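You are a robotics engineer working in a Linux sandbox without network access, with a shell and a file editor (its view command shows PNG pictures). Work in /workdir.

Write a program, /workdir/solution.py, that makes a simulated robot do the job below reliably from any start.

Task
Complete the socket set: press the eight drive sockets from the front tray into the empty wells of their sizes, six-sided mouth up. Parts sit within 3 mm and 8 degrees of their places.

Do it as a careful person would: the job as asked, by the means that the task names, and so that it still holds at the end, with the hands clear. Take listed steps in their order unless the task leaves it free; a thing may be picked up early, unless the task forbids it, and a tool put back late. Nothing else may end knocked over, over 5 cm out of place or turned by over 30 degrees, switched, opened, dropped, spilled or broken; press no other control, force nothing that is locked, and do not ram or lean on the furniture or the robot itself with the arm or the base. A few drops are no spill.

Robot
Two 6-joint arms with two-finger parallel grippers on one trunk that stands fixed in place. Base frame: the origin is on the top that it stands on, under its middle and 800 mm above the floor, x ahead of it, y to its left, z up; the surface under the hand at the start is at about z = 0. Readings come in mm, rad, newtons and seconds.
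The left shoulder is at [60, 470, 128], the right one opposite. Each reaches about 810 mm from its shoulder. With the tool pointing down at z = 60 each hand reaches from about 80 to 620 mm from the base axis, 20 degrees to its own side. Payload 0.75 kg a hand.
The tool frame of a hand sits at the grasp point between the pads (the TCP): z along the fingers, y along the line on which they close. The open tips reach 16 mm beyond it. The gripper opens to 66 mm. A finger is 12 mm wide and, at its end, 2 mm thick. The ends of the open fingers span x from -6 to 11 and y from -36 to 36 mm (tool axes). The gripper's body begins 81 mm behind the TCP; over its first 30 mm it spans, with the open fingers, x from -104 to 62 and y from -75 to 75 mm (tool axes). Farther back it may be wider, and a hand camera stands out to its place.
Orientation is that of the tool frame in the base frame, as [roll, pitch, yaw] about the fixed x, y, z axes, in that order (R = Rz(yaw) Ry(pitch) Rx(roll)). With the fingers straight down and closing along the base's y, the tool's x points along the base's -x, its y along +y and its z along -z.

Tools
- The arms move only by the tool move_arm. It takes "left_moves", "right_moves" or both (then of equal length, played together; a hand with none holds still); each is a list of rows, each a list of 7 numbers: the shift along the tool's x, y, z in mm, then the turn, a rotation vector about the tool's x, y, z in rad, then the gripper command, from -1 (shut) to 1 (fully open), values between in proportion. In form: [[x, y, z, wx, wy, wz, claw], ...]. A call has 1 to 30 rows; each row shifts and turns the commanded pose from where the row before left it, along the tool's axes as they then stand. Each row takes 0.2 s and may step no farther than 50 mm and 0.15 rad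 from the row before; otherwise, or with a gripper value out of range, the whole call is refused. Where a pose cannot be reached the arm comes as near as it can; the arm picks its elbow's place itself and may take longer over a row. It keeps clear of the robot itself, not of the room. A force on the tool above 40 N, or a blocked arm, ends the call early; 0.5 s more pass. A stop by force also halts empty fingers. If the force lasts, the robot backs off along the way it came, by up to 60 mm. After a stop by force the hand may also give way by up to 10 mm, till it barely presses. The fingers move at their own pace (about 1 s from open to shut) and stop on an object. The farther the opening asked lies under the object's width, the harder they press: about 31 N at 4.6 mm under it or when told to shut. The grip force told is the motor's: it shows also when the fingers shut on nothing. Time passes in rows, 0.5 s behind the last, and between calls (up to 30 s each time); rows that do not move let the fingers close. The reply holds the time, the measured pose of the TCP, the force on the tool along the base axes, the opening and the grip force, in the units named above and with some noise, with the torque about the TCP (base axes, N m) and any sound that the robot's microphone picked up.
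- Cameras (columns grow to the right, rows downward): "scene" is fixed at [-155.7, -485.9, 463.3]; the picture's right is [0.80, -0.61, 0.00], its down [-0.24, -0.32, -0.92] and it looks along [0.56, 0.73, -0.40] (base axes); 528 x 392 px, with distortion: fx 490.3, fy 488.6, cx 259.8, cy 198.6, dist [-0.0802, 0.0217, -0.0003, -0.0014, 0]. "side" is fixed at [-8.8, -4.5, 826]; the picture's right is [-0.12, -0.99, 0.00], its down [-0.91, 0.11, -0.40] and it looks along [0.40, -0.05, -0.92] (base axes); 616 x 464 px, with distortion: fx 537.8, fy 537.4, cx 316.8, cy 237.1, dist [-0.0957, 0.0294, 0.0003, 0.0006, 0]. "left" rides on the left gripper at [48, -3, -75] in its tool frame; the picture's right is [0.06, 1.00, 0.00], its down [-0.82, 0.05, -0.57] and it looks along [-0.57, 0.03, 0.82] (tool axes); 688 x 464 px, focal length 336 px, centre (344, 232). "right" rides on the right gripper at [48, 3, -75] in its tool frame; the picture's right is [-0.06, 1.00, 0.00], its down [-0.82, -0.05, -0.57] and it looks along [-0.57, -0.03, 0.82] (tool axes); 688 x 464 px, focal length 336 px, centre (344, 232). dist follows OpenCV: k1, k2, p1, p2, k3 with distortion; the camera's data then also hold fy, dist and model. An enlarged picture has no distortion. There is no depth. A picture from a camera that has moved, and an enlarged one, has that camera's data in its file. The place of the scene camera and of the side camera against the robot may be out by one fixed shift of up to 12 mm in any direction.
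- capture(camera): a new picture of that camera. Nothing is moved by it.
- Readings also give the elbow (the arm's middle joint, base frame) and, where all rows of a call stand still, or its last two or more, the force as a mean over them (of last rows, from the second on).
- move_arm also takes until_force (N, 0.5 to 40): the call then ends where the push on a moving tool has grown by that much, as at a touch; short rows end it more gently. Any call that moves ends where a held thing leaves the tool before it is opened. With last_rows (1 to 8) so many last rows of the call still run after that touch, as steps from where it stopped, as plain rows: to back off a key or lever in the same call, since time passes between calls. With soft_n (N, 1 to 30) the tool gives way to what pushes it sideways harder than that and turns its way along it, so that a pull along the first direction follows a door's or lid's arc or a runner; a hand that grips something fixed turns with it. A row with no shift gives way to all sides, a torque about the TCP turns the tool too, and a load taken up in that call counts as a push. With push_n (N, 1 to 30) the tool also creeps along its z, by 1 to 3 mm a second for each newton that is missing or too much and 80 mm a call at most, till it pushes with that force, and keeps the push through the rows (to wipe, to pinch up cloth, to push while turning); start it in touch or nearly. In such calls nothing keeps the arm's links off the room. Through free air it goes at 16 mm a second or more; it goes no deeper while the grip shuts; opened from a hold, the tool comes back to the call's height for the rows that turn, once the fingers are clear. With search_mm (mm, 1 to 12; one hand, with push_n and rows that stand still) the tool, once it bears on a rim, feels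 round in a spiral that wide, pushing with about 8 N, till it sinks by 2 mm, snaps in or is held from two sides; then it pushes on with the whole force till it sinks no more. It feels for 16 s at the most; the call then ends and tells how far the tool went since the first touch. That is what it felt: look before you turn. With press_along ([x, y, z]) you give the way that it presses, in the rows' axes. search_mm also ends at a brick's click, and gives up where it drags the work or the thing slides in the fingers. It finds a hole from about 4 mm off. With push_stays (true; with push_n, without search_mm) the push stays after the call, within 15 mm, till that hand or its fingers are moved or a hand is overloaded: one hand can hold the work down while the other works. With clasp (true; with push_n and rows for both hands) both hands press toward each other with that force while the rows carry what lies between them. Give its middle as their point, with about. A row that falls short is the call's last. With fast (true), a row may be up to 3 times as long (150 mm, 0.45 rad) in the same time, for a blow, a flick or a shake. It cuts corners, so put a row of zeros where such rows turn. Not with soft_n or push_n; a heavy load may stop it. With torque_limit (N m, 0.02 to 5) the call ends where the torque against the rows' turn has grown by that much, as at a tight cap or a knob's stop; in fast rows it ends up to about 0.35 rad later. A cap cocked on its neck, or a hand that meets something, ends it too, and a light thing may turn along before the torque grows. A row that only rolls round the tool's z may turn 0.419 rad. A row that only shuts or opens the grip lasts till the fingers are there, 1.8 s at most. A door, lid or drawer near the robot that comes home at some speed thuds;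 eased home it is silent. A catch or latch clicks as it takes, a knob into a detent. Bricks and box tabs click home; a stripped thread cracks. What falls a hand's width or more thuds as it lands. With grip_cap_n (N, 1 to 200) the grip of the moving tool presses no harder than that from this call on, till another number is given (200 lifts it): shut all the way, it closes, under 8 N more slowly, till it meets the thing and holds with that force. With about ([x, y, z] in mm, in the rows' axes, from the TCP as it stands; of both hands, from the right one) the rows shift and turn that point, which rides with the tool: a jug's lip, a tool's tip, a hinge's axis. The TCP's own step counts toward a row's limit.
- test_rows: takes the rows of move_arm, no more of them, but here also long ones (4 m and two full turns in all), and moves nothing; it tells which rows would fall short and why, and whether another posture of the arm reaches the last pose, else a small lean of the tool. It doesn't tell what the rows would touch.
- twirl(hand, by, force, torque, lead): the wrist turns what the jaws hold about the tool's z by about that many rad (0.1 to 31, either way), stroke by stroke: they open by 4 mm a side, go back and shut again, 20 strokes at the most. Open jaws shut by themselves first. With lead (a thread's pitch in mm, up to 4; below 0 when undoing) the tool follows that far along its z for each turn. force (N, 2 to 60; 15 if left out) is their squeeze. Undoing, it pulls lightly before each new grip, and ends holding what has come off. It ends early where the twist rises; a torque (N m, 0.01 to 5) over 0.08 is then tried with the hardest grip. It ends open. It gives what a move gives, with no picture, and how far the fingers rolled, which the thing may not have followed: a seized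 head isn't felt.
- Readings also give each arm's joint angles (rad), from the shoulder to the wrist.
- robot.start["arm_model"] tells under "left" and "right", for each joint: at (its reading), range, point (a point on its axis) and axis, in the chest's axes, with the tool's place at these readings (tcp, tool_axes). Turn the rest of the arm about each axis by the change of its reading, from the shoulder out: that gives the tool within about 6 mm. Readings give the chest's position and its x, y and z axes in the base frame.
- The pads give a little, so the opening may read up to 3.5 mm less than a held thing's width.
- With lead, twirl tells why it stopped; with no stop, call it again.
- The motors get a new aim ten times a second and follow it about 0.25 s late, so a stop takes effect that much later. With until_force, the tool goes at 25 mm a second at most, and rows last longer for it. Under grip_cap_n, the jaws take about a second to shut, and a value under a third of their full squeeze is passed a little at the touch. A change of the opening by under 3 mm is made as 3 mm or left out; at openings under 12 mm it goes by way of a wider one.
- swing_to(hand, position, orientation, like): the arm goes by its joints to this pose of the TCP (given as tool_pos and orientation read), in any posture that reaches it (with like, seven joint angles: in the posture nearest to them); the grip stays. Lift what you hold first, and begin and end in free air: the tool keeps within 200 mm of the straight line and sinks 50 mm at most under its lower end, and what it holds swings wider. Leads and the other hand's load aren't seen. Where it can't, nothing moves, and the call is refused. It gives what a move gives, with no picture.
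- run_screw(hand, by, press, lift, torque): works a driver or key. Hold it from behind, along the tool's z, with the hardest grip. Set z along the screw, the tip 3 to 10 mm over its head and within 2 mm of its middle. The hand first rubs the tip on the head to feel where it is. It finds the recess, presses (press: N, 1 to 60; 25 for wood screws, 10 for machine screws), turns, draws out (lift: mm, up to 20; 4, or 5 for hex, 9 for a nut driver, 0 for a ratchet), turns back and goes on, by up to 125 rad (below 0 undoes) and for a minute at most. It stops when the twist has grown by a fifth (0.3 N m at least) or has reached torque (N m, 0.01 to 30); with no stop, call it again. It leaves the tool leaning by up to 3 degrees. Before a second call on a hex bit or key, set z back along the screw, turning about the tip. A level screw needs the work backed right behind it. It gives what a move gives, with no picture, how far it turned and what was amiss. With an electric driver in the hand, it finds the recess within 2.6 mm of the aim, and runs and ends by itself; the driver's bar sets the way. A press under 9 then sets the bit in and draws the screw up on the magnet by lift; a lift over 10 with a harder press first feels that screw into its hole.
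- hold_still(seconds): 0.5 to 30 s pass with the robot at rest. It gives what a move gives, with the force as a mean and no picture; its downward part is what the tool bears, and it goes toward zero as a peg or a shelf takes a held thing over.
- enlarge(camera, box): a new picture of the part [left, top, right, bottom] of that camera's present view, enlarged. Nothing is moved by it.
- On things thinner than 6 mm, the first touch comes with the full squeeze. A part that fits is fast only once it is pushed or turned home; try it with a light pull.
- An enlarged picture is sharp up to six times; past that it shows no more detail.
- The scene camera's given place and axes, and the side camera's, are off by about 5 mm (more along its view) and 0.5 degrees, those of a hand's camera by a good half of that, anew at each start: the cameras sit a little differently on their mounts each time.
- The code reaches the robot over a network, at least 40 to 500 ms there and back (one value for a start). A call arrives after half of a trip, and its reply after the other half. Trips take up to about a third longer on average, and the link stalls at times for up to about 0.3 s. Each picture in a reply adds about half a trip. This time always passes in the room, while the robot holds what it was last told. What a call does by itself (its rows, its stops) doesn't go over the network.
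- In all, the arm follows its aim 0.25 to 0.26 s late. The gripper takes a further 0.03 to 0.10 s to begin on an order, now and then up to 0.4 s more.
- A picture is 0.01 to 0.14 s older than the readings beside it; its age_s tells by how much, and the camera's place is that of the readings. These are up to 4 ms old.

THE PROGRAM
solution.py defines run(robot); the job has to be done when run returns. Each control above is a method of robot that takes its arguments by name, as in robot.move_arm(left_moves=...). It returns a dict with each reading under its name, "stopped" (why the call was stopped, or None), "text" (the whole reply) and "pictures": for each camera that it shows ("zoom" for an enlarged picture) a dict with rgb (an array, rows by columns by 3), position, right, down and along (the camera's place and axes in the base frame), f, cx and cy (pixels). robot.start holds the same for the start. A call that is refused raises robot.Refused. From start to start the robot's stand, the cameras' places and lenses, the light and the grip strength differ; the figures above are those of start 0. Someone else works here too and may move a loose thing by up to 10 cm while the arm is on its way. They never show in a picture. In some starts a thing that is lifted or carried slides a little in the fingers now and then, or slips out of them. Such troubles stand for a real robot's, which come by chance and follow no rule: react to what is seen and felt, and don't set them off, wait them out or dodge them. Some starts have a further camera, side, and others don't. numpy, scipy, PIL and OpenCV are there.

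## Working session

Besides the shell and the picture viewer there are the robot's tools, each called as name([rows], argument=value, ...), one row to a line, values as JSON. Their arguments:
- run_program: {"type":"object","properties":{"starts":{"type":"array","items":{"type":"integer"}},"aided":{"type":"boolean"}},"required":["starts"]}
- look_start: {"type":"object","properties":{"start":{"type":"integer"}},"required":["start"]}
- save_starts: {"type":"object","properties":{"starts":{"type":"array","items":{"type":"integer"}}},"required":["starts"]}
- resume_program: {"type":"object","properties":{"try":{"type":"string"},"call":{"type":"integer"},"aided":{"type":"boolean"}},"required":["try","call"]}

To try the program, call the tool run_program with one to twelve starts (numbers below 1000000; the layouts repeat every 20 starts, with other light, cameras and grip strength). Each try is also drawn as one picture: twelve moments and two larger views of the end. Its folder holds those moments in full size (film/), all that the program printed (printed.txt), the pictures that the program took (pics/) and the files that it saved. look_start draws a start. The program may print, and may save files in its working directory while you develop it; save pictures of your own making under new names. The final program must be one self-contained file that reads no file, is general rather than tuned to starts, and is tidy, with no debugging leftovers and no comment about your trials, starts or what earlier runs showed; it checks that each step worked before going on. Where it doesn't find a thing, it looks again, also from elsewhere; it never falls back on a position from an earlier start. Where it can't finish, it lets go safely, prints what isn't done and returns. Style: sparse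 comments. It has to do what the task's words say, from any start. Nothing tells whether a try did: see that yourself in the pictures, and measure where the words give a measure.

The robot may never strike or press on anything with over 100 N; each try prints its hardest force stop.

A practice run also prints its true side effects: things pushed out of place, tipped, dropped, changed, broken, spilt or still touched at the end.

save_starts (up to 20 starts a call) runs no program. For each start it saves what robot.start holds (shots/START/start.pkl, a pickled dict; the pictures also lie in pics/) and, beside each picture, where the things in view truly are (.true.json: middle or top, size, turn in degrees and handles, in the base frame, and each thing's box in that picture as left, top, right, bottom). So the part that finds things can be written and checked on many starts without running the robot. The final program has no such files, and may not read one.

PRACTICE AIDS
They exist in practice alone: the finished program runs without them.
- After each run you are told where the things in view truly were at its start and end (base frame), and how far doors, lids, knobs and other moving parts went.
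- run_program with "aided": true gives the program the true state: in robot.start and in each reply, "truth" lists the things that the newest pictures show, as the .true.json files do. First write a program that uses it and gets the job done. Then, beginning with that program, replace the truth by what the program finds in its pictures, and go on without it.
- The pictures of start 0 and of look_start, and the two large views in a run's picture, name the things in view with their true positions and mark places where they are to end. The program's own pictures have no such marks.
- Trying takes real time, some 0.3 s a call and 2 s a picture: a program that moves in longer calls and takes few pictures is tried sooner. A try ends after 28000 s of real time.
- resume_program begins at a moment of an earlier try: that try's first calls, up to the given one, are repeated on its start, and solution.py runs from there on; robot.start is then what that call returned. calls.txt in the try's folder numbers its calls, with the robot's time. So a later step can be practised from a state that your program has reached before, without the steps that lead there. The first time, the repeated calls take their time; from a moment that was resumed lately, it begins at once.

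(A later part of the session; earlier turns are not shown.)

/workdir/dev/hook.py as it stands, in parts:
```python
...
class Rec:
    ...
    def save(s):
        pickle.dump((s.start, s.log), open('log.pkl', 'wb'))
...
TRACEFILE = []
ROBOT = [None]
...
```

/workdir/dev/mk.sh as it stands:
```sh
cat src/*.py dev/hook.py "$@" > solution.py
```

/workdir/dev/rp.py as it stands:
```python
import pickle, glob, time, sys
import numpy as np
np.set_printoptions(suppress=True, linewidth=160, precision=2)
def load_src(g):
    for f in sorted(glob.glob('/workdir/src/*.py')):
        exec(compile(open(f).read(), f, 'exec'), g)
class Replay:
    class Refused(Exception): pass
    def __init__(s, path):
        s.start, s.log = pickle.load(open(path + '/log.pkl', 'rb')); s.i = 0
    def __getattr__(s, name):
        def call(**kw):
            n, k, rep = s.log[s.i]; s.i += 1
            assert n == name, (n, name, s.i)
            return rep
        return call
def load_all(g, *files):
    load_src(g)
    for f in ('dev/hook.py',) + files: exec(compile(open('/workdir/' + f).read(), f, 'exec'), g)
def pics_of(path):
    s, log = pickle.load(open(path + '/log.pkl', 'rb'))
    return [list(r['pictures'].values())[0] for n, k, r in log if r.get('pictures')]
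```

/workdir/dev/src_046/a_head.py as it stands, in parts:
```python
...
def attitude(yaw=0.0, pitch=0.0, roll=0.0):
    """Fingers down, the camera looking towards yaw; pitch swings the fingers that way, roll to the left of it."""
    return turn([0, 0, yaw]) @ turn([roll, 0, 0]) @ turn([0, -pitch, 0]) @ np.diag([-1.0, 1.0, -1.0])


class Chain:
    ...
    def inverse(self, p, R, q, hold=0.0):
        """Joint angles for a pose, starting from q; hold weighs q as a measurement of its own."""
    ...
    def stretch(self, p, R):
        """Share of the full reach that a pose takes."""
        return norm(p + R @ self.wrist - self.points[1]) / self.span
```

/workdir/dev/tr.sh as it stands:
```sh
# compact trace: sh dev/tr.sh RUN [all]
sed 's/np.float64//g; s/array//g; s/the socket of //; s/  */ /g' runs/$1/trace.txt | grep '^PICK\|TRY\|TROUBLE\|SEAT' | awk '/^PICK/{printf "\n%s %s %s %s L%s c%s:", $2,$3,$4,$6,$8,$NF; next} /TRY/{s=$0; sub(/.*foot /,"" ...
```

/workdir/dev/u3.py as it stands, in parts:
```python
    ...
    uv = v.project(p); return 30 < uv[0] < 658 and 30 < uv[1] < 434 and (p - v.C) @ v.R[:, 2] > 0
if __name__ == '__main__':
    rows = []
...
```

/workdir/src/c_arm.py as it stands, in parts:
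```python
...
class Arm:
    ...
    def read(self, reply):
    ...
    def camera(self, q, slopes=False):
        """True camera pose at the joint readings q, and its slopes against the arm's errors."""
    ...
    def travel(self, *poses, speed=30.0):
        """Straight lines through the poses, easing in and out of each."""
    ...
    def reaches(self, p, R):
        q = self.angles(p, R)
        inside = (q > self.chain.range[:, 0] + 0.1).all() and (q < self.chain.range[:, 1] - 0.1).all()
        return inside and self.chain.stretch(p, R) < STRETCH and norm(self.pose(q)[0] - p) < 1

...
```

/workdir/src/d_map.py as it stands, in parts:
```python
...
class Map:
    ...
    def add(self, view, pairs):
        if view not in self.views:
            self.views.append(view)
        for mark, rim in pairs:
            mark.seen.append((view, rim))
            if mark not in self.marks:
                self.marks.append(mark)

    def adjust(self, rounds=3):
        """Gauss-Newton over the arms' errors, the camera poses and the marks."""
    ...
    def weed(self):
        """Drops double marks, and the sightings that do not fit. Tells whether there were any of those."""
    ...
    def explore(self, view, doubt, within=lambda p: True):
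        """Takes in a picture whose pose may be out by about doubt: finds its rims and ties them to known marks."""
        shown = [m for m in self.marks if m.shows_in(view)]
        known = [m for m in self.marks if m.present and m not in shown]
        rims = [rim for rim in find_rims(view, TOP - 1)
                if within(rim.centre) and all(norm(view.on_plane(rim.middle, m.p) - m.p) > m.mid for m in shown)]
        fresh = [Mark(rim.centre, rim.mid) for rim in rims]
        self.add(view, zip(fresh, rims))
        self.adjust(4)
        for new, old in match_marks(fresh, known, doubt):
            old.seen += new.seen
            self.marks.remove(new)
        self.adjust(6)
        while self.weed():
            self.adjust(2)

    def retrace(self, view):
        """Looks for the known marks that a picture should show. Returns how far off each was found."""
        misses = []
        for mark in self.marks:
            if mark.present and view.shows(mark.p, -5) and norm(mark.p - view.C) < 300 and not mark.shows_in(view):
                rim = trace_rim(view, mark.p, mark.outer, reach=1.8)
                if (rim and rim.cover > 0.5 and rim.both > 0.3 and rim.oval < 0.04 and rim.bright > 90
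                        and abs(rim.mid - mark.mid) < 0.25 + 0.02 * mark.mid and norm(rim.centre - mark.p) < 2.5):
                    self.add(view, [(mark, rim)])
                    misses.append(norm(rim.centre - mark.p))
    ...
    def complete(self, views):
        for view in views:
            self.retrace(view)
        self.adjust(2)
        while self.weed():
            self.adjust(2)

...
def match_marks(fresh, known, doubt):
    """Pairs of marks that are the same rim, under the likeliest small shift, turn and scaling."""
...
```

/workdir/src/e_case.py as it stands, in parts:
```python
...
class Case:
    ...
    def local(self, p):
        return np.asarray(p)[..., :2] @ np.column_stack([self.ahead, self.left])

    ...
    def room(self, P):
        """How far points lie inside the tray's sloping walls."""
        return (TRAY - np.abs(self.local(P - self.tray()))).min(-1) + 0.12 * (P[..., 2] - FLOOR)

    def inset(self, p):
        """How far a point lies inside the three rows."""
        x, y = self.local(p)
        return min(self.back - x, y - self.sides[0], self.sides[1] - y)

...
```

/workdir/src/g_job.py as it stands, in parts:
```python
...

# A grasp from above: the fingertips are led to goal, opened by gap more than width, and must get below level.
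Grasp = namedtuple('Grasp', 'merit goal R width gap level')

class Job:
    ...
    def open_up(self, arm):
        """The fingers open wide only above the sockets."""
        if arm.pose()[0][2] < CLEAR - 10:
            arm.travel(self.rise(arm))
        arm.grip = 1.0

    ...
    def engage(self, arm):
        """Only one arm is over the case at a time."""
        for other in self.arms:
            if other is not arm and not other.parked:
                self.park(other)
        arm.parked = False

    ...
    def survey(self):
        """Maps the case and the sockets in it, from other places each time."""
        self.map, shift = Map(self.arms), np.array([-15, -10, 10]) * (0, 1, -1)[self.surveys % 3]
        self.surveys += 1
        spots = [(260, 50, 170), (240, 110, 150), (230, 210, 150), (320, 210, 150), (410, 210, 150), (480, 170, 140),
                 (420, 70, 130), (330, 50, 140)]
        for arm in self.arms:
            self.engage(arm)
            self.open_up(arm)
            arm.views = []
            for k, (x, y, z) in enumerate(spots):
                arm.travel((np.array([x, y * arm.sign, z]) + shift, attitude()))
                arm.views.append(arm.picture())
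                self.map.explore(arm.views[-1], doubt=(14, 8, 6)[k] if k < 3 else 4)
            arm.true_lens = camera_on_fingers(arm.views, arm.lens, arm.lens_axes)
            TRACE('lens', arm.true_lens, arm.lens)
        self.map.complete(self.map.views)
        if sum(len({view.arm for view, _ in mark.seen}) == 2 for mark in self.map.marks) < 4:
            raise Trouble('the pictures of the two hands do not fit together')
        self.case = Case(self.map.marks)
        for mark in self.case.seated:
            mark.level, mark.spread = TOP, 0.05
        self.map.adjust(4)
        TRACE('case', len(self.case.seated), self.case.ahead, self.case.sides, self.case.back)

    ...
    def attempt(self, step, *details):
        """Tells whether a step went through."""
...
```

View /workdir/v/s46.png

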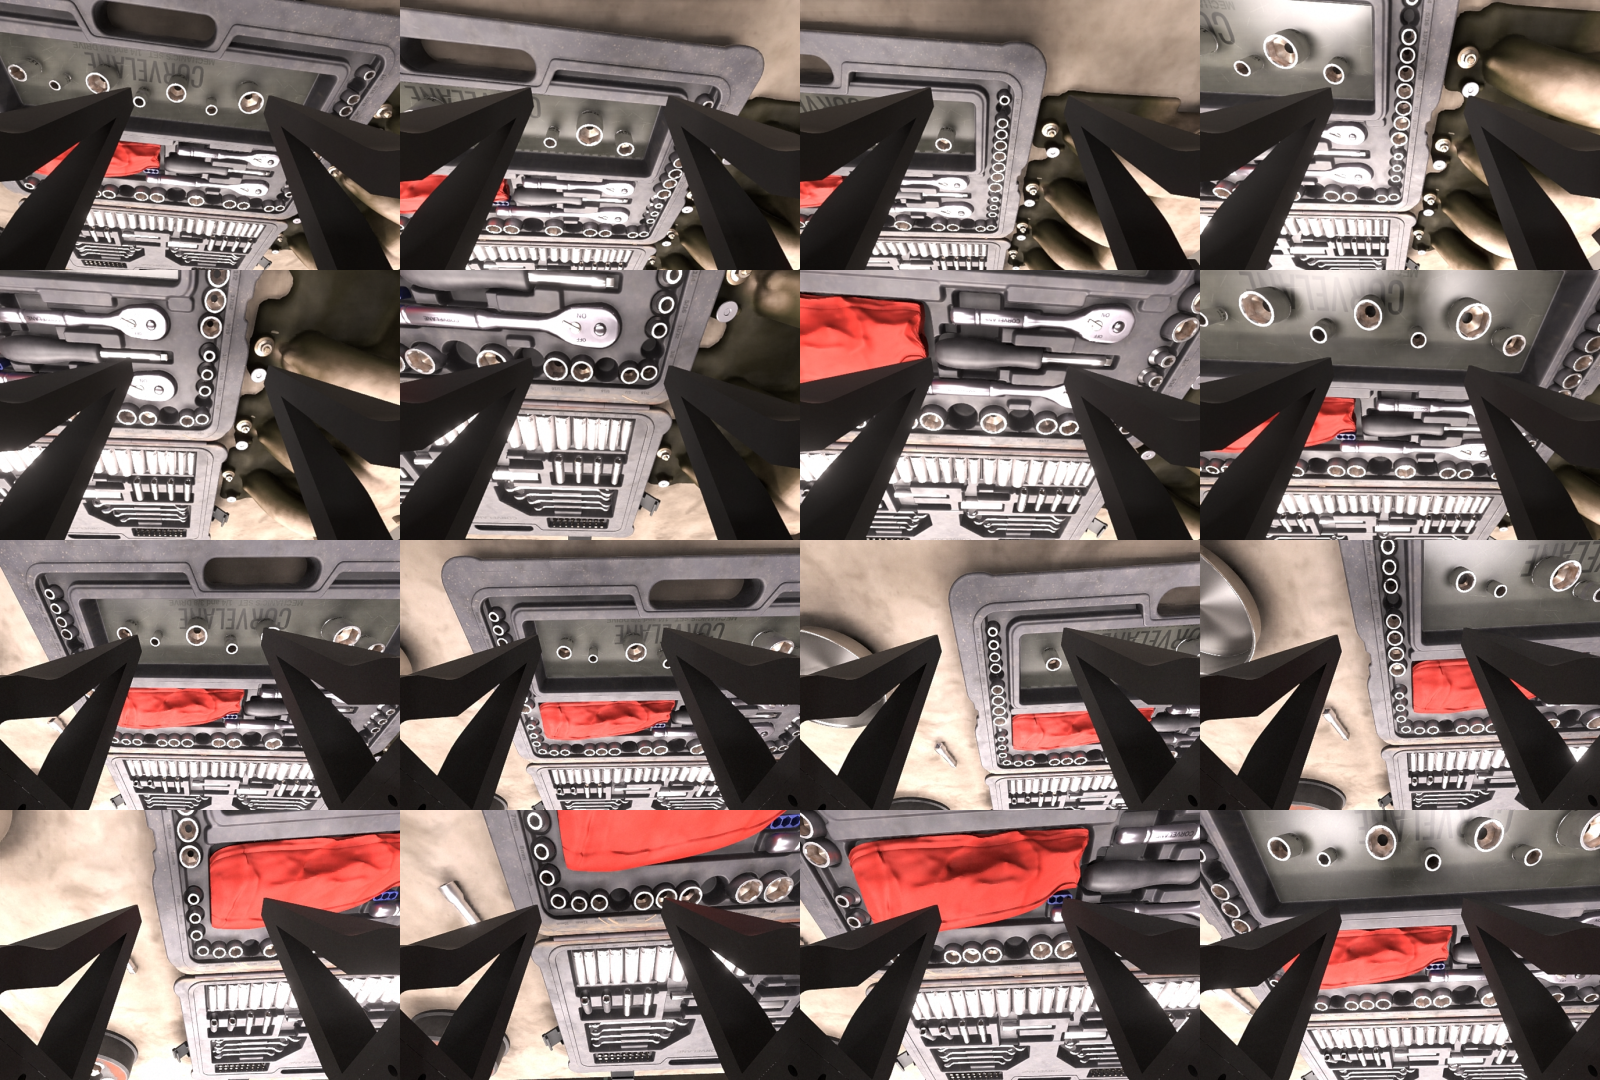

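```bash
cd /workdir && cat > dev/sv.py <<'E'
def run(robot):
    TRACEFILE.append(open('trace.txt', 'w'))
    robot = ROBOT[0] = Rec(robot)
    try:
        job = Job(robot)
        print('survey', job.attempt(job.survey), job.case and len(job.case.seated), len(job.map.marks))
    finally:
        robot.save()
E
sh dev/mk.sh dev/sv.py; python -c "import solution"
```

```text
(no output)
```

run_program(starts=[46], aided=true)

```text
start 46: the program ran to its end; ended at 84 s after 50 calls; force stops 0; side effects: none; picture: runs/048_start46/film.png
truly, at the start (base frame, mm): three-eighths drive socket middle [311.0, 108.0, 23.0], turned -90.0 degrees; three-eighths drive socket middle [310.0, -64.0, 23.0], turned -90.0 degrees; three-eighths drive socket middle [310.0, 22.0, 23.0], turned 83.0 degrees; three-eighths drive socket middle [329.0, 151.0, 21.0], turned 83.0 degrees; three-eighths drive socket middle [310.0, -150.0, 21.0], turned 78.0 degrees; three-eighths drive socket middle [328.0, -21.0, 21.0], turned 87.0 degrees; quarter drive socket middle [329.0, 65.0, 20.0], turned 80.0 degrees; quarter drive socket middle [320.0, -116.0, 20.0], turned -9.0 degrees; small ratchet release button middle [402.0, 163.0, 36.0], slid to -0.0 (shut 0.0, open 2.0); small ratchet reversing lever middle [401.0, 144.0, 36.0], turned to -24.0 degrees (shut -24.0, open 24.0); quarter drive socket middle [379.0, 220.0, 26.0], turned -42.0 degrees; quarter drive socket middle [360.0, 220.0, 26.0], turned 89.0 degrees; quarter drive socket middle [401.0, 218.0, 26.0], turned 150.0 degrees; quarter drive socket middle [341.0, 220.0, 26.0], turned 88.0 degrees; small ratchet middle [402.0, 102.0, 30.0], turned -90.0 degrees; quarter drive socket middle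 [324.0, 220.0, 26.0], turned 90.0 degrees
truly, at the end (base frame, mm): three-eighths drive socket middle [311.0, 108.0, 23.0], turned -90.0 degrees; three-eighths drive socket middle [310.0, -64.0, 23.0], turned -90.0 degrees; three-eighths drive socket middle [310.0, 22.0, 23.0], turned 83.0 degrees; three-eighths drive socket middle [329.0, 151.0, 21.0], turned 83.0 degrees; three-eighths drive socket middle [310.0, -150.0, 21.0], turned 78.0 degrees; three-eighths drive socket middle [328.0, -21.0, 21.0], turned 87.0 degrees; quarter drive socket middle [329.0, 65.0, 20.0], turned 80.0 degrees; quarter drive socket middle [320.0, -116.0, 20.0], turned -9.0 degrees; socket set case middle [377.0, 0.0, 20.0], turned -90.0 degrees; nylon pouch middle [433.0, -106.0, 28.0]; bit clip middle [454.0, -13.0, 22.0], turned -90.0 degrees; spinner handle middle [435.0, 93.0, 24.0], turned -102.0 degrees; quarter drive socket middle [342.0, -218.0, 26.0], turned 153.0 degrees; quarter drive socket middle [309.0, -218.0, 26.0], turned -12.0 degrees; quarter drive socket middle [360.0, -218.0, 26.0], turned 87.0 degrees; quarter drive socket middle [294.0, -218.0, 26.0], turned 159.0 degrees
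truly, parts that move: small ratchet release button slides from 0 (shut) to 2 (open) mm: -0 at the start, -0 to -0 on the way, -0 at the end; small ratchet reversing lever turns from -24 (shut) to 24 (open) degrees: -24 at the start, -24 to -24 on the way, -24 at the end; large ratchet release button slides from 0 (shut) to 2 (open) mm: -0 at the start, -0 to -0 on the way, -0 at the end; large ratchet reversing lever turns from -24 (shut) to 24 (open) degrees: -24 at the start, -24 to -24 on the way, -24 at the end
survey True 35 49
```

```bash
cd /workdir && cp dev/solution_047.py solution.py; cat > dev/sv1.py <<'E'
import sys
from rp import *
g = {}
load_all(g)
g['KEEP'] = lambda *a: None
import numpy as np
M = g['Map']; old = M.explore; oldm = g['match_marks']
def mm(fresh, known, doubt):
    r = oldm(fresh, known, doubt)
    d = np.array([(b.p - a.p)[:2] for a, b in r]).reshape(-1, 2)
    print('   fresh', len(fresh), 'known', len(known), 'matched', len(r), 'shift', d.mean(0) if len(r) else None, 'spread', d.std(0) if len(r) else None)
    if '-v' in sys.argv and len(known) and k[0] in (0, 8, 9):
        print([(*m.p[:2].round(), round(m.mid, 1)) for m in fresh]); 
    return r
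k = [0]
def ex(self, view, doubt, **kw):
    old(self, view, doubt, **kw); k[0] += 1
g['match_marks'] = mm; M.explore = ex
rob = g['Rec'](Replay('/workdir/runs/' + sys.argv[1]))
job = g['Job'](rob)
print(job.attempt(job.survey))
print('both', sum(len({view.arm for view, _ in mark.seen}) == 2 for mark in job.map.marks))
for a in job.arms: print(a.errors[:6], a.errors[24:])
E
cd dev && python sv1.py 048_start46 -v | sed 's/np.float64//g; s/[()]//g' | cut -c1-400
```

```text
   fresh 9 known 0 matched 0 shift None spread None
   fresh 4 known 9 matched 2 shift [2.29 6.37] spread [0.49 0.82]
   fresh 9 known 11 matched 4 shift [-0.38  0.93] spread [0.12 0.71]
   fresh 15 known 16 matched 10 shift [-1.33 -0.19] spread [1.49 0.69]
   fresh 12 known 21 matched 6 shift [ 0.17 -0.08] spread [0.44 0.06]
   fresh 9 known 27 matched 7 shift [-0.89  0.15] spread [0.25 0.19]
   fresh 7 known 29 matched 6 shift [ 0.05 -0.38] spread [0.14 0.22]
   fresh 10 known 30 matched 10 shift [-0.09 -0.12] spread [0.58 0.61]
lens [ 45.35  -2.62 -72.99] [ 47.99  -2.39 -74.58]
   fresh 9 known 30 matched 5 shift [20.16 11.14] spread [4.75 7.61]
[299.0, -69.0, 10.7, 307.0, 87.0, 11.9, 316.0, -31.0, 5.5, 292.0, -213.0, 5.4, 264.0, -211.0, 4.5, 278.0, -212.0, 4.9, 304.0, -116.0, 4.6, 250.0, -211.0, 3.9, 294.0, -147.0, 7.5]
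   fresh 5 known 34 matched 5 shift [-1.06 -1.  ] spread [1.18 0.37]
[303.0, -69.0, 11.7, 299.0, -155.0, 8.1, 268.0, -224.0, 4.8, 309.0, -120.0, 5.0, 253.0, -224.0, 4.3]
   fresh 8 known 34 matched 5 shift [-0.83 -1.4 ] spread [0.63 0.6 ]
   fresh 13 known 37 matched 9 shift [ 0.93 -0.27] spread [0.47 0.72]
   fresh 9 known 41 matched 5 shift [ 0.74 -0.07] spread [0.23 0.03]
   fresh 11 known 45 matched 8 shift [0.11 0.17] spread [0.35 0.35]
   fresh 8 known 48 matched 7 shift [ 0.23 -0.28] spread [0.11 0.15]
   fresh 12 known 49 matched 12 shift [ 0.26 -0.11] spread [0.53 1.05]
lens [ 48.73   2.45 -81.42] [ 47.92   2.01 -75.49]
case 35 [ 1.   -0.02] [-213.67997931362288, 223.02130268455986] 508.872531357858
True
both 9
[ 0.02 -0.    0.01 -0.03 -0.04  0.07] [-0.11 -0.75 -0.79 -0.    0.   -0.   -2.46 -0.54  1.58  0.    0.   -0.  ]
[-0.01  0.   -0.   -0.01  0.03 -0.05] [ 0.11  0.75  0.86  0.   -0.   -0.    0.74  0.66 -5.62 -0.    0.   -0.  ]
```

```bash
cd /workdir && ls -la runs/*/log.pkl | awk '{print $5, $9}' | tail -30; cat runs/047_start46/pics/005_left.json; nproc; free -g | head -2; sed -n 1,60p runs/047_start46/calls.txt | awk '{print $4}' | tr '\n' ' '; ls runs/047_start46/pics | grep -v zoom | grep png | tr '\n' ' '
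```

```text
15166931 runs/003_start0/log.pkl
6898768 runs/004_start0/log.pkl
77663 runs/007_start0/log.pkl
18867975 runs/008_start0/log.pkl
36273783 runs/010_start0/log.pkl
3971512 runs/011_start0/log.pkl
10723332 runs/012_start0/log.pkl
4821551 runs/013_start0/log.pkl
403640 runs/014_start0/log.pkl
972062 runs/015_start0/log.pkl
19293799 runs/016_start0/log.pkl
18431153 runs/017_start0/log.pkl
25195724 runs/018_start0/log.pkl
20870570 runs/020_start0/log.pkl
7272251 runs/024_start1/log.pkl
21393643 runs/027_start13/log.pkl
28268889 runs/028_start13/log.pkl
30739529 runs/030_start19/log.pkl
23634040 runs/031_start19/log.pkl
963412 runs/040_start24/log.pkl
136012912 runs/046_start27/log.pkl
82889789 runs/046_start33/log.pkl
96459834 runs/046_start34/log.pkl
88759489 runs/046_start35/log.pkl
84808870 runs/046_start36/log.pkl
88746219 runs/046_start37/log.pkl
87766448 runs/046_start38/log.pkl
195723250 runs/046_start39/log.pkl
18937739 runs/048_start46/log.pkl
{"position": [212.2, 48.6, 243.4], "right": [-0.0637, 0.9979, 0.0059], "down": [0.8139, 0.0485, 0.5789], "along": [0.5775, 0.0417, -0.8154], "f": 336.1, "cx": 344.0, "cy": 232.0, "age_s": 0.044}2
               total        used        free      shared  buff/cache   available
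Mem:               3           0           3           0           0           3
move_arm move_arm move_arm capture move_arm move_arm capture move_arm move_arm capture move_arm move_arm capture move_arm move_arm capture move_arm move_arm capture move_arm move_arm capture move_arm move_arm capture move_arm move_arm move_arm capture move_arm move_arm capture move_arm move_arm capture move_arm move_arm capture move_arm move_arm capture move_arm move_arm capture move_arm move_arm capture move_arm move_arm capture move_arm move_arm move_arm capture move_arm move_arm capture move_arm move_arm capture 000_left.png 000_right.png 000_scene.png 000_side.png 005_left.png 009_left.png 012_left.png 016_left.png 020_left.png 023_left.png 027_left.png 031_left.png 037_right.png 040_right.png 044_right.png 048_right.png 051_right.png 055_right.png 059_right.png 062_right.png 069_left.png 072_left.png 076_left.png 080_left.png 083_left.png 087_left.png 090_left.png 094_left.png 099_right.png 103_right.png 106_right.png 110_right.png 113_right.png 117_right.png 120_right.png 124_right.png 171_left.png 174_left.png 177_left.png 180_left.png 184_left.png 187_left.png 190_left.png 194_left.png 198_right.png 202_right.png 205_right.png 208_right.png 211_right.png 215_right.png 218_right.png 221_right.png 285_left.png 302_left.png 341_left.png 357_left.png 392_left.png 410_left.png 450_left.png 467_left.png 503_left.png 522_left.png 558_right.png 575_right.png 612_right.png 629_right.png 662_right.png 676_right.png 
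```

```bash
cd /workdir/dev && cat > sv2.py <<'E'
# builds small survey data sets: (start, {side: [(pic, q)]})
from rp import *
import json, cv2, os
g = {}; load_all(g)
os.makedirs('/workdir/dev/sv', exist_ok=True)
class R: pass
for path in sorted(glob.glob('/workdir/runs/046_*')) + ['/workdir/runs/048_start46']:
    start, log = pickle.load(open(path + '/log.pkl', 'rb'))
    r = R(); r.start = start
    arms = {s: g['Arm'](r, s) for s in ('left', 'right')}
    out = {'left': [], 'right': []}
    for n, k, rep in log:
        if n == 'move_arm': arms['left' if 'left_moves' in k else 'right'].read(rep)
        elif n == 'capture' and len(out[k['camera']]) < 8: out[k['camera']].append((rep['pictures'][k['camera']], arms[k['camera']].q))
    start['pictures'] = {s: start['pictures'][s] for s in arms}
    pickle.dump((start, out), open('sv/%s.pkl' % os.path.basename(path), 'wb'))
    del log
for path in sorted(glob.glob('/workdir/runs/047_*')):
    for rnd in range(3 if '46' in path else 1):
        out = {}
        for s, arm in arms.items():
            out[s] = []
            for f in sorted(glob.glob(path + '/pics/*_%s.png' % s))[1 + 8 * rnd:9 + 8 * rnd]:
                pic = json.load(open(f[:-3] + 'json')); pic['rgb'] = cv2.imread(f)[..., ::-1].copy()
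                v = g['View'](pic); Rt = v.R @ arm.lens_axes.T
                out[s].append((pic, arm.chain.inverse(v.C - Rt @ arm.lens, Rt, arm.chain.at)))
        pickle.dump((start, out), open('sv/%s_%d.pkl' % (os.path.basename(path), rnd), 'wb'))
E
python sv2.py; ls sv; cat > sv3.py <<'E'
# stress test: python sv3.py SIGMA REPS [pattern]
from rp import *
import os, time
g = {}; load_all(g); g['KEEP'] = lambda *a: None; g['VERBOSE'][0] = False
if os.environ.get('SRC'):
    for f in sorted(glob.glob(os.environ['SRC'] + '/*.py')): exec(compile(open(f).read(), f, 'exec'), g)
class R:
    class Refused(Exception): pass
    log = []
def survey(path, offs):
    start, data = pickle.load(open(path, 'rb'))
    r = R(); r.start = start
    job = g['Job'](r)
    for arm, off in zip(job.arms, offs):
        it = iter(data[arm.side])
        def picture(arm=arm, it=it, off=off):
            pic, q = next(it); v = g['View'](pic); arm.q = q + off; v.arm, v.q = arm, arm.q; v.C, v.R = arm.camera(v.q); return v
        arm.picture = picture; arm.travel = lambda *a, **k: None
    try: job.survey()
    except (g['Trouble'], np.linalg.LinAlgError) as e: return job, str(e)
    return job, None
def report(job, err):
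    if err: return 'FAIL ' + err[:30]
    c = job.case; both = sum(len({v.arm for v, _ in m.seen}) == 2 for m in job.map.marks)
    loose = [m for m in job.map.marks if len(m.seen) >= 2 and c.room(m.p) > 3]
    gaps = c.gaps(); w = c.sides[1] - c.sides[0]
    ok = len(c.seated) >= 34 and len(loose) == 8 and abs(w - 438) < 5
    return '%s s%d l%d g%d b%d w%.1f' % ('ok ' if ok else 'BAD', len(c.seated), len(loose), len(gaps), both, w)
if __name__ == '__main__':
    sigma, reps = float(sys.argv[1]), int(sys.argv[2])
    for i, path in enumerate(sorted(glob.glob('sv/*.pkl'))):
        if len(sys.argv) > 3 and not any(p in path for p in sys.argv[3].split(',')): continue
        t = time.time()
        print(path[3:-4], ' | '.join(report(*survey(path, np.random.default_rng(100 * i + k).normal(size=(2, 6)) * sigma)) for k in range(reps)), '%.0fs' % (time.time() - t), flush=True)
E
OMP_NUM_THREADS=1 OPENBLAS_NUM_THREADS=1 python sv3.py 0 1
```

```text
046_start27.pkl
046_start33.pkl
046_start34.pkl
046_start35.pkl
046_start36.pkl
046_start37.pkl
046_start38.pkl
046_start39.pkl
047_start40_0.pkl
047_start41_0.pkl
047_start42_0.pkl
047_start43_0.pkl
047_start44_0.pkl
047_start45_0.pkl
047_start46_0.pkl
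047_start46_1.pkl
047_start46_2.pkl
047_start47_0.pkl
047_start48_0.pkl
047_start49_0.pkl
047_start50_0.pkl
047_start51_0.pkl
048_start46.pkl
046_start27 ok  s35 l8 g9 b11 w437.7 8s
046_start33 ok  s35 l8 g9 b12 w435.6 8s
046_start34 ok  s35 l8 g9 b12 w435.9 8s
046_start35 ok  s35 l8 g9 b12 w437.1 8s
046_start36 ok  s35 l8 g9 b12 w437.5 8s
046_start37 ok  s35 l8 g9 b13 w435.5 8s
046_start38 ok  s35 l8 g9 b11 w435.7 8s
046_start39 ok  s35 l8 g9 b11 w435.0 8s
047_start40_0 ok  s35 l8 g9 b8 w436.7 8s
047_start41_0 ok  s34 l8 g9 b11 w436.0 9s
047_start42_0 ok  s35 l8 g9 b11 w435.8 8s
047_start43_0 ok  s35 l8 g9 b9 w436.6 8s
047_start44_0 ok  s35 l8 g9 b13 w437.1 9s
047_start45_0 ok  s35 l8 g9 b11 w435.5 8s
047_start46_0 FAIL the pictures of the two hands  8s
047_start46_1 BAD s32 l8 g6 b9 w436.9 8s
047_start46_2 FAIL the pictures of the two hands  8s
047_start47_0 ok  s35 l8 g9 b10 w437.4 8s
047_start48_0 ok  s35 l8 g9 b11 w435.8 8s
047_start49_0 ok  s35 l8 g9 b9 w437.4 8s
047_start50_0 ok  s34 l8 g9 b11 w436.9 8s
047_start51_0 ok  s35 l8 g9 b9 w436.4 9s
048_start46 ok  s35 l8 g9 b9 w436.7 8s
```

```bash
cd /workdir/dev && cat > sv4.py <<'E'
from sv3 import *
M = g['Map']; oldm = g['match_marks']
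def mm(fresh, known, doubt):
    r = oldm(fresh, known, doubt)
    d = np.array([(b.p - a.p)[:2] for a, b in r]).reshape(-1, 2)
    print('   fresh', len(fresh), 'known', len(known), 'matched', len(r), 'shift', d.mean(0) if len(r) else None, 'spread', d.std(0) if len(r) else None, 'scale %.3f' % np.mean([b.mid / a.mid for a, b in r] or [0]))
    return r
g['match_marks'] = mm
i = [os.path.basename(p)[:-4] for p in sorted(glob.glob('sv/*.pkl'))].index(sys.argv[1])
sigma, k = (float(sys.argv[2]), int(sys.argv[3])) if len(sys.argv) > 3 else (0, 0)
offs = np.random.default_rng(100 * i + k).normal(size=(2, 6)) * sigma
job, err = survey('sv/%s.pkl' % sys.argv[1], offs)
print(report(job, err), offs)
if '-m' in sys.argv:
    for m in sorted(job.map.marks, key=lambda m: np.arctan2(m.p[1], m.p[0] - 300)): print(m.p.round(1), '%.1f' % m.mid, ''.join(v.arm.side[0] for v, _ in m.seen), '*' * (not err and m in job.case.seated), end=' ; ')
E
python sv4.py 047_start46_0; python sv4.py 047_start46_1 -m | sed 's/  */ /g'; python sv4.py 047_start46_2
```

```text
   fresh 9 known 0 matched 0 shift None spread None scale 0.000
   fresh 5 known 9 matched 3 shift [1.31 6.52] spread [0.38 0.53] scale 0.988
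   fresh 9 known 11 matched 4 shift [0.34 0.74] spread [0.22 0.61] scale 1.002
   fresh 15 known 16 matched 10 shift [-1.55 -0.59] spread [1.51 0.66] scale 0.989
   fresh 11 known 21 matched 5 shift [-0.03 -0.26] spread [0.37 0.08] scale 0.996
   fresh 9 known 27 matched 7 shift [-0.34 -0.25] spread [0.18 0.13] scale 0.994
   fresh 7 known 29 matched 6 shift [-0.03 -0.79] spread [0.14 0.25] scale 0.997
   fresh 12 known 30 matched 10 shift [ 0.18 -0.17] spread [0.59 0.66] scale 0.999
   fresh 9 known 32 matched 0 shift None spread None scale 0.000
   fresh 6 known 41 matched 6 shift [0.1  5.61] spread [0.37 0.8 ] scale 1.012
   fresh 9 known 41 matched 5 shift [-1.1   0.17] spread [0.74 0.51] scale 1.003
   fresh 13 known 44 matched 10 shift [-0.79  0.55] spread [0.31 0.65] scale 0.999
   fresh 9 known 47 matched 5 shift [-0.45 -0.11] spread [0.16 0.06] scale 0.997
   fresh 12 known 51 matched 7 shift [-0.5   0.13] spread [0.07 0.07] scale 0.993
   fresh 8 known 56 matched 8 shift [ 0.78 -0.68] spread [0.23 0.26] scale 0.999
   fresh 13 known 56 matched 11 shift [ 0.38 -0.42] spread [0.61 0.76] scale 1.004
FAIL the pictures of the two hands  [[-0.  0.  0. -0. -0.  0.]
 [ 0.  0.  0.  0.  0. -0.]]
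 fresh 4 known 0 matched 0 shift None spread None scale 0.000
 fresh 3 known 4 matched 2 shift [2.42 4.24] spread [0.49 0.72] scale 1.002
 fresh 8 known 5 matched 1 shift [0.24 0.03] spread [0. 0.] scale 0.987
 fresh 16 known 12 matched 11 shift [-0.02 0.07] spread [1.49 1.3 ] scale 0.989
 fresh 12 known 17 matched 6 shift [-0.92 -0.1 ] spread [1.89 0.13] scale 0.987
 fresh 9 known 23 matched 7 shift [-1.59 -0.14] spread [0.28 0.37] scale 0.981
 fresh 7 known 25 matched 5 shift [-0.01 -0.69] spread [0.15 0.32] scale 0.992
 fresh 10 known 27 matched 7 shift [ 0.09 -0.36] spread [0.77 0.78] scale 0.998
 fresh 7 known 30 matched 2 shift [26.12 7.81] spread [2.08 0.55] scale 1.110
 fresh 4 known 34 matched 3 shift [-1.86 -0.53] spread [1.49 0.55] scale 1.018
 fresh 7 known 35 matched 5 shift [-0.34 -1.36] spread [0.2 0.63] scale 1.009
 fresh 12 known 37 matched 9 shift [-0.05 -0.53] spread [0.37 0.83] scale 0.996
 fresh 10 known 40 matched 4 shift [ 0.12 -0.2 ] spread [0.13 0.05] scale 0.992
 fresh 9 known 46 matched 9 shift [0.15 0.57] spread [0.6 0.38] scale 0.997
 fresh 9 known 46 matched 7 shift [-0.05 0.02] spread [0.28 0.37] scale 0.989
 fresh 13 known 48 matched 13 shift [0.2 0.73] spread [0.58 1.47] scale 0.994
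BAD s32 l8 g6 b9 w436.9 [[ 0. 0. 0. 0. 0. -0.]
 [-0. -0. -0. -0. -0. -0.]]
[ 261. -219.4 38. ] 4.2 rrrr * ; [ 276. -219.6 38. ] 4.7 rrrr * ; [ 291. -219.7 38. ] 5.2 rrrr * ; [ 306.1 -219.9 38. ] 5.7 rrrr * ; [ 307.7 -151.8 34.7] 8.1 rrrr ; [308.6 -65.8 37.9] 11.6 lrrrr ; [ 318.4 -117.5 32.8] 5.1 lrrrr ; [ 339.1 -220.2 38. ] 6.9 rrr * ; [ 357. -220.4 38. ] 7.5 rrrrrr * ; [ 376. -220.6 38. ] 8.1 rrrrr * ; [ 397. -220.8 38. ] 8.8 rrr * ; [ 436.9 -221.2 38. ] 4.8 rrrr * ; [ 458.9 -221.4 38. ] 5.3 rrr * ; [ 480.8 -221.6 38. ] 5.9 rr * ; [ 503.8 -215.8 38. ] 6.4 rr * ; [ 508. -195.9 38. ] 7.0 rr * ; [327. -23. 34.9] 6.1 llrrr ; [ 508.2 -175.9 38. ] 7.5 rrr * ; [ 509.6 -132.6 38. ] 8.7 rrr * ; [ 509.6 -111. 37. ] 9.3 r ; [509.9 -87.5 37. ] 9.9 r ; [507.5 -33.1 38. ] 11.0 llrr * ; [452.7 -8.8 28.1] 4.0 lrllr ; [508. -5.9 38. ] 11.6 lrrl * ; [508.7 61.3 37. ] 13.4 l ; [509.9 120.7 38. ] 10.6 lll * ; [511. 146.2 38. ] 9.8 lll * ; [513.3 193.5 38. ] 7.9 ll * ; [509.4 211.9 38. ] 7.1 ll * ; [524.8 267.9 37. ] 4.1 l ; [469.3 213.1 38. ] 5.7 lll * ; [449.5 214.3 38. ] 5.3 lll * ; [429. 215.1 38. ] 4.6 llll * ; [402.3 214.7 38. ] 8.9 lll * ; [309.5 20.1 37.9] 10.4 lllrl ; [329. 62.8 32.8] 6.3 llllr ; [422.8 267.5 37. ] 4.0 l ; [423.4 274. 27. ] 4.3 lll ; [380.6 216.6 38. ] 8.3 llll * ; [361.8 217.5 38. ] 7.8 lllll * ; [330. 148.5 34.7] 8.9 llll ; [342.8 217.3 38. ] 7.4 llll * ; [325.3 217.5 38. ] 6.9 lll * ; [311.5 105.9 37.8] 13.2 llllr ; [312.6 279.7 26.6] 4.4 ll ; [308.9 217.7 38. ] 6.1 lll * ; [293.9 217.9 38. ] 5.6 lll * ; [265.9 218.2 38. ] 4.3 lll * ;    fresh 9 known 0 matched 0 shift None spread None scale 0.000
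   fresh 6 known 9 matched 3 shift [0.74 5.41] spread [0.37 0.6 ] scale 0.992
   fresh 11 known 12 matched 7 shift [0.16 0.33] spread [0.16 0.64] scale 0.998
   fresh 16 known 16 matched 12 shift [-2.05 -0.33] spread [2.07 0.79] scale 0.992
   fresh 10 known 20 matched 6 shift [-0.43  0.4 ] spread [0.48 0.04] scale 0.993
   fresh 8 known 24 matched 5 shift [-0.28 -0.36] spread [0.21 0.12] scale 0.987
   fresh 5 known 27 matched 5 shift [-1.1 -1.1] spread [0.22 0.13] scale 0.990
   fresh 15 known 27 matched 11 shift [ 0.31 -0.49] spread [0.52 0.58] scale 1.003
   fresh 11 known 31 matched 0 shift None spread None scale 0.000
   fresh 6 known 42 matched 6 shift [0.53 4.92] spread [0.46 0.88] scale 1.013
   fresh 9 known 42 matched 6 shift [-0.71 -0.43] spread [0.64 0.52] scale 1.009
   fresh 15 known 45 matched 9 shift [-0.6   0.22] spread [0.25 0.64] scale 0.997
   fresh 8 known 51 matched 7 shift [-0.94 -0.15] spread [0.28 0.09] scale 0.991
   fresh 9 known 52 matched 6 shift [-0.87 -0.01] spread [0.06 0.12] scale 0.991
   fresh 7 known 54 matched 6 shift [ 0.62 -0.42] spread [0.15 0.18] scale 0.992
   fresh 12 known 55 matched 10 shift [ 0.39 -0.68] spread [0.41 0.74] scale 1.005
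FAIL the pictures of the two hands  [[-0.  0. -0.  0. -0. -0.]
 [-0. -0. -0. -0.  0. -0.]]
```

```bash
cd /workdir && cp -r src dev/src_047 && python - <<'E'
def sub(p, *pairs):
    s=open(p).read()
    for a,b in pairs:
        assert s.count(a)==1,(p,a,s.count(a))
        s=s.replace(a,b)
    open(p,'w').write(s)
sub('src/d_map.py',
("""        self.add(view, zip(fresh, rims))
        self.adjust(4)
        for new, old in match_marks(fresh, known, doubt):
            old.seen += new.seen
            self.marks.remove(new)
        self.adjust(6)
        while self.weed():
            self.adjust(2)
""","""        self.add(view, zip(fresh, rims))
        self.adjust(4)
        self.unite(fresh, known, doubt)

    def join(self, other):
        \"\"\"Takes in the map that another arm has made.\"\"\"
        known = self.marks
        self.arms, self.views, self.marks = self.arms + other.arms, self.views + other.views, known + other.marks
        self.unite(other.marks, known, doubt=20)

    def unite(self, fresh, known, doubt):
        for new, old in match_marks(fresh, known, doubt):
            old.seen += new.seen
            self.marks.remove(new)
        self.adjust(6)
        while self.weed():
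            self.adjust(2)
"""))
sub('src/g_job.py',
("""        self.map, shift = Map(self.arms), np.array([-15, -10, 10]) * (0, 1, -1)[self.surveys % 3]
""","""        shift = np.array([-15, -10, 10]) * (0, 1, -1)[self.surveys % 3]
"""),
("""        for arm in self.arms:
            self.engage(arm)
            self.open_up(arm)
            arm.views = []
""","""        parts = [Map([arm]) for arm in self.arms]
        for arm, part in zip(self.arms, parts):
            self.engage(arm)
            self.open_up(arm)
            arm.views = []
"""),
("self.map.explore(arm.views[-1], doubt=(14, 8, 6)[k] if k < 3 else 4)","part.explore(arm.views[-1], doubt=(14, 8, 6)[k] if k < 3 else 4)"),
("""        self.map.complete(self.map.views)
        if sum(""","""        self.map = parts[0]
        self.map.join(parts[1])
        self.map.complete(self.map.views)
        if sum("""))
E
cd dev; export OMP_NUM_THREADS=1 OPENBLAS_NUM_THREADS=1; for k in 0 1 2; do python sv4.py 047_start46_$k | tail -3; done
(SRC=/workdir/dev/src_047 python sv3.py 0.025 2 > sv_old.txt &  python sv3.py 0.025 2 > sv_new.txt; wait); paste sv_old.txt sv_new.txt | sed 's/the pictures of the two hands/hands/g; s/04[678]_start//g'
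```

```text
   fresh 27 known 32 matched 8 shift [14.65  3.52] spread [0.77 1.21] scale 1.006
ok  s35 l8 g9 b9 w437.0 [[-0.  0.  0. -0. -0.  0.]
 [ 0.  0.  0.  0.  0. -0.]]
   fresh 26 known 30 matched 8 shift [11.5   5.38] spread [0.84 1.56] scale 1.002
BAD s32 l8 g6 b8 w437.2 [[ 0.  0.  0.  0.  0. -0.]
 [-0. -0. -0. -0. -0. -0.]]
   fresh 27 known 31 matched 9 shift [15.4   6.53] spread [0.9  1.05] scale 1.005
ok  s35 l8 g9 b10 w437.1 [[-0.  0. -0.  0. -0. -0.]
 [-0. -0. -0. -0.  0. -0.]]
27 ok  s35 l8 g9 b11 w437.8 | ok  s35 l8 g9 b11 w437.7 16s	27 ok  s35 l8 g9 b11 w437.9 | ok  s35 l8 g9 b11 w437.6 16s
33 ok  s35 l8 g9 b12 w435.5 | ok  s35 l8 g9 b12 w435.7 16s	33 ok  s35 l8 g9 b13 w435.5 | ok  s35 l8 g9 b12 w435.7 15s
34 ok  s35 l8 g9 b12 w435.4 | ok  s35 l8 g9 b11 w435.9 15s	34 ok  s35 l8 g9 b12 w435.4 | ok  s35 l8 g9 b11 w436.1 14s
35 ok  s35 l8 g9 b12 w437.2 | ok  s35 l8 g9 b12 w437.2 15s	35 ok  s35 l8 g9 b12 w437.2 | ok  s35 l8 g9 b12 w437.2 14s
36 ok  s35 l8 g9 b11 w437.1 | ok  s35 l8 g9 b11 w436.7 15s	36 ok  s35 l8 g9 b11 w437.1 | ok  s35 l8 g9 b11 w436.7 14s
37 ok  s35 l8 g9 b12 w435.6 | ok  s35 l8 g9 b13 w435.6 14s	37 ok  s35 l8 g9 b12 w435.7 | ok  s35 l8 g9 b13 w435.5 13s
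38 ok  s35 l8 g9 b10 w435.6 | ok  s35 l8 g9 b11 w435.5 14s	38 ok  s35 l8 g9 b10 w435.7 | ok  s35 l8 g9 b12 w435.3 13s
39 ok  s35 l8 g9 b11 w434.9 | ok  s35 l8 g9 b11 w435.3 15s	39 ok  s35 l8 g9 b11 w435.1 | ok  s35 l8 g9 b11 w435.4 14s
40_0 FAIL hands  | ok  s35 l8 g9 b9 w436.9 15s	40_0 ok  s35 l8 g9 b8 w436.8 | ok  s35 l8 g9 b9 w436.7 15s
41_0 ok  s34 l8 g9 b11 w436.1 | ok  s34 l8 g9 b11 w435.8 15s	41_0 ok  s34 l8 g9 b10 w436.2 | ok  s34 l8 g9 b11 w435.7 15s
42_0 ok  s35 l8 g9 b10 w435.7 | ok  s35 l8 g9 b11 w435.8 14s	42_0 ok  s35 l8 g9 b10 w435.9 | ok  s35 l8 g9 b11 w435.9 13s
43_0 ok  s35 l8 g9 b9 w436.8 | ok  s35 l8 g9 b9 w436.9 13s	43_0 ok  s35 l8 g9 b9 w437.0 | ok  s35 l8 g9 b9 w437.0 13s
44_0 ok  s35 l8 g9 b11 w437.1 | ok  s35 l8 g9 b11 w437.3 14s	44_0 ok  s35 l8 g9 b11 w437.2 | ok  s35 l8 g9 b10 w437.3 13s
45_0 FAIL hands  | ok  s35 l8 g9 b11 w435.5 14s	45_0 ok  s35 l8 g9 b11 w435.6 | ok  s35 l8 g9 b11 w435.2 14s
46_0 FAIL hands  | ok  s35 l8 g9 b9 w436.9 14s	46_0 ok  s35 l8 g9 b9 w436.8 | ok  s35 l8 g9 b9 w436.9 13s
46_1 FAIL hands  | BAD s32 l8 g6 b8 w436.7 14s	46_1 BAD s32 l8 g6 b9 w437.0 | BAD s32 l8 g6 b8 w436.7 13s
46_2 ok  s35 l8 g9 b10 w437.3 | ok  s35 l8 g9 b10 w437.3 14s	46_2 ok  s35 l8 g9 b10 w437.0 | ok  s35 l8 g9 b10 w436.9 14s
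47_0 ok  s35 l8 g9 b10 w437.3 | ok  s35 l8 g9 b10 w437.4 14s	47_0 ok  s35 l8 g9 b10 w437.2 | ok  s35 l8 g9 b10 w437.3 13s
48_0 ok  s35 l8 g9 b10 w436.2 | ok  s35 l8 g9 b11 w436.2 13s	48_0 ok  s35 l8 g9 b11 w436.2 | ok  s35 l8 g9 b11 w436.1 13s
49_0 FAIL hands  | ok  s35 l8 g9 b9 w437.4 13s	49_0 ok  s35 l8 g9 b9 w437.3 | ok  s35 l8 g9 b9 w437.5 13s
50_0 ok  s34 l8 g9 b11 w437.0 | ok  s34 l8 g9 b11 w436.9 14s	50_0 ok  s34 l8 g9 b11 w436.8 | ok  s34 l8 g9 b10 w437.0 13s
51_0 ok  s35 l8 g9 b9 w436.5 | ok  s35 l8 g9 b11 w436.2 14s	51_0 ok  s35 l8 g9 b9 w436.4 | ok  s35 l8 g9 b11 w436.1 13s
46 FAIL hands  | FAIL hands  14s	46 ok  s35 l8 g9 b9 w436.5 | ok  s35 l8 g9 b9 w436.4 14s
```

```bash
cd /workdir/dev && cat > sv5.py <<'E'
from sv3 import *
import collections
part = int(sys.argv[1])
for i, path in enumerate(sorted(glob.glob('sv/*.pkl'))):
    if i % 2 != part: continue
    job, err = survey(path, np.zeros((2, 6))); c = job.case
    loc = lambda m: tuple(int(x) for x in (c.local(m.p) - [c.back, np.mean(c.sides)]).round())
    print(path[3:-4], 'once', [(loc(m), round(m.mid, 1), round(m.p[2])) for m in job.map.marks if m not in c.seated and abs(c.inset(m.p)) < 12], 'twice', [loc(m) for m in c.seated if len(m.seen) == 2], flush=True)
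E
export OMP_NUM_THREADS=1 OPENBLAS_NUM_THREADS=1; (python sv5.py 0 > a0.txt & python sv5.py 1 > a1.txt; wait); sort a0.txt a1.txt | sed 's/np.float64//g; s/04[678]_start//; s/, /,/g' | cut -c1-260
```

```text
27 once [] twice [(-245,-219),(-230,-219),(-215,-219),(-200,-219),(-167,-219),(-149,-219),(-130,-218),(-109,-218)]
33 once [] twice [(-244,-219),(-229,-219),(-1,-1),(-247,218)]
34 once [] twice [(-1,-1),(-247,219)]
35 once [] twice [(-248,219)]
36 once [] twice [(-148,-219),(-248,219)]
37 once [] twice [(-148,-218),(-1,-1)]
38 once [] twice [(-1,-1)]
39 once [] twice []
40_0 once [] twice [(-2,-211),(2,-191),(2,-171),(-2,125),(0,198),(-4,216)]
41_0 once [((-244,-219),(4.2),37)] twice [(-229,-219),(-214,-219),(-199,-218),(-148,-218),(-129,-218),(-108,-218)]
42_0 once [] twice [(-148,-218),(-1,-1),(-247,218)]
43_0 once [] twice [(-2,-211),(2,-191),(2,-171),(1,-83),(-3,66),(0,198),(-4,216),(-248,218)]
44_0 once [] twice [(-245,-219),(-230,-219),(-215,-219),(-167,-218),(-149,-218),(-130,-218),(-47,-217),(-248,219)]
45_0 once [] twice [(-1,-1),(-151,219)]
46_0 once [] twice [(-2,-211),(2,-191),(2,-171),(-3,66),(0,198),(-4,216)]
46_1 once [((-2,66),(13.4),37),((2,-106),(9.4),37),((2,-83),(9.9),37)] twice [(-25,-218),(-2,-211),(2,-191),(0,198),(-4,217)]
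46_2 once [] twice []
47_0 once [((-74,210),(4.6),37)] twice [(-245,-219),(-230,-219),(-215,-219),(-200,-219),(-167,-218),(-149,-218),(-130,-218),(-109,-218),(-47,-217),(-248,219)]
48_0 once [] twice [(-1,-1)]
49_0 once [] twice [(-2,-211),(2,-191),(2,-171),(2,-128),(-3,66),(0,199),(-5,217)]
50_0 once [((-245,-219),(4.2),37)] twice [(-230,-219),(-215,-218),(-200,-218),(-129,-218),(-109,-217),(-47,-217)]
51_0 once [] twice [(-247,218)]
46 once [] twice [(-2,-211),(2,-191),(2,-171),(1,-83),(-3,66),(0,198),(-4,216),(-247,218)]
```

```bash
cd /workdir && python - <<'E'
def sub(p, *pairs):
    s=open(p).read()
    for a,b in pairs:
        assert s.count(a)==1,(p,a,s.count(a))
        s=s.replace(a,b)
    open(p,'w').write(s)
sub('src/g_job.py',
("""        spots = [(260, 50, 170), (240, 110, 150), (230, 210, 150), (320, 210, 150), (410, 210, 150), (480, 170, 140),
                 (420, 70, 130), (330, 50, 140)]
""",""),
("for k, (x, y, z) in enumerate(spots):","for k, (x, y, z, pitch) in enumerate(STOPS):"),
("arm.travel((np.array([x, y * arm.sign, z]) + shift, attitude()))","arm.travel((np.array([x, y * arm.sign, z]) + shift, attitude(0, pitch)))"),
("""
# A grasp from above""","""
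# The left hand's round of the work space for a survey: x, y, z and pitch. The right hand's is its mirror image.
STOPS = [(260, 50, 170, 0), (240, 110, 150, 0), (230, 210, 150, 0), (280, 255, 150, 0), (320, 210, 150, 0),
         (410, 210, 150, 0), (470, 230, 150, 0.1), (480, 170, 140, 0), (450, 70, 135, 0.3), (420, 70, 130, 0),
         (330, 50, 140, 0)]

# A grasp from above"""))
E
cd dev; python - <<'E'
from sv3 import *
start, data = pickle.load(open('sv/048_start46.pkl', 'rb')); r = R(); r.start = start
job = g['Job'](r)
for arm in job.arms:
    for m in (0, 1, -1):
        out = []
        for x, y, z, pitch in g['STOPS']:
            p, Rr = np.array([x, y * arm.sign, z]) + np.array([-15, -10, 10]) * m, g['attitude'](0, pitch)
            out.append('%.2f%s' % (arm.chain.stretch(p, Rr), '' if arm.reaches(p, Rr) else '!'))
        print(arm.side, m, *out)
E
cd ..; sed -i "s/len(job.map.marks))/len(job.map.marks), 'least', sorted(len(m.seen) for m in job.case.seated)[:12], 'both', sum(len({v.arm for v, _ in m.seen}) == 2 for m in job.map.marks), 'width', job.case.sides[1] - job.case.sides[0])/" dev/sv.py; sh dev/mk.sh dev/sv.py; python -c "import solution"
```

```text
left 0 0.87 0.76 0.63 0.63 0.71 0.81 0.84 0.92 0.92 0.95 0.90
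left 1 0.88 0.77 0.64 0.63 0.71 0.81 0.84 0.92 0.92 0.95 0.90
left -1 0.85 0.75 0.62 0.62 0.71 0.81 0.84 0.93 0.91 0.95 0.89
right 0 0.87 0.76 0.63 0.63 0.71 0.81 0.84 0.92 0.92 0.95 0.90
right 1 0.85 0.74 0.62 0.61 0.69 0.79 0.82 0.90 0.90 0.93 0.88
right -1 0.88 0.77 0.64 0.64 0.73 0.83 0.86 0.94 0.94 0.97! 0.91
```

```bash
cd /workdir && python - <<'E'
p='src/g_job.py'
s=open(p).read()
a="arm.travel((np.array([x, y * arm.sign, z]) + shift, attitude(0, pitch)))"
assert a in s
s=s.replace(a,"arm.travel(((shift + [x, y, z]) * [1, arm.sign, 1], attitude(0, pitch)))")
open(p,'w').write(s)
E
sh dev/mk.sh dev/sv.py; python -c "import solution"; sed -n '/def survey/,/def look_into/p' src/g_job.py
```

```text
    def survey(self):
        """Maps the case and the sockets in it, from other places each time."""
        shift = np.array([-15, -10, 10]) * (0, 1, -1)[self.surveys % 3]
        self.surveys += 1
        parts = [Map([arm]) for arm in self.arms]
        for arm, part in zip(self.arms, parts):
            self.engage(arm)
            self.open_up(arm)
            arm.views = []
            for k, (x, y, z, pitch) in enumerate(STOPS):
                arm.travel(((shift + [x, y, z]) * [1, arm.sign, 1], attitude(0, pitch)))
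                arm.views.append(arm.picture())
                part.explore(arm.views[-1], doubt=(14, 8, 6)[k] if k < 3 else 4)
            arm.true_lens = camera_on_fingers(arm.views, arm.lens, arm.lens_axes)
            TRACE('lens', arm.true_lens, arm.lens)
        self.map = parts[0]
        self.map.join(parts[1])
        self.map.complete(self.map.views)
        if sum(len({view.arm for view, _ in mark.seen}) == 2 for mark in self.map.marks) < 4:
            raise Trouble('the pictures of the two hands do not fit together')
        self.case = Case(self.map.marks)
        for mark in self.case.seated:
            mark.level, mark.spread = TOP, 0.05
        self.map.adjust(4)
        TRACE('case', len(self.case.seated), self.case.ahead, self.case.sides, self.case.back)

    def look_into(self, arm, gap):
```

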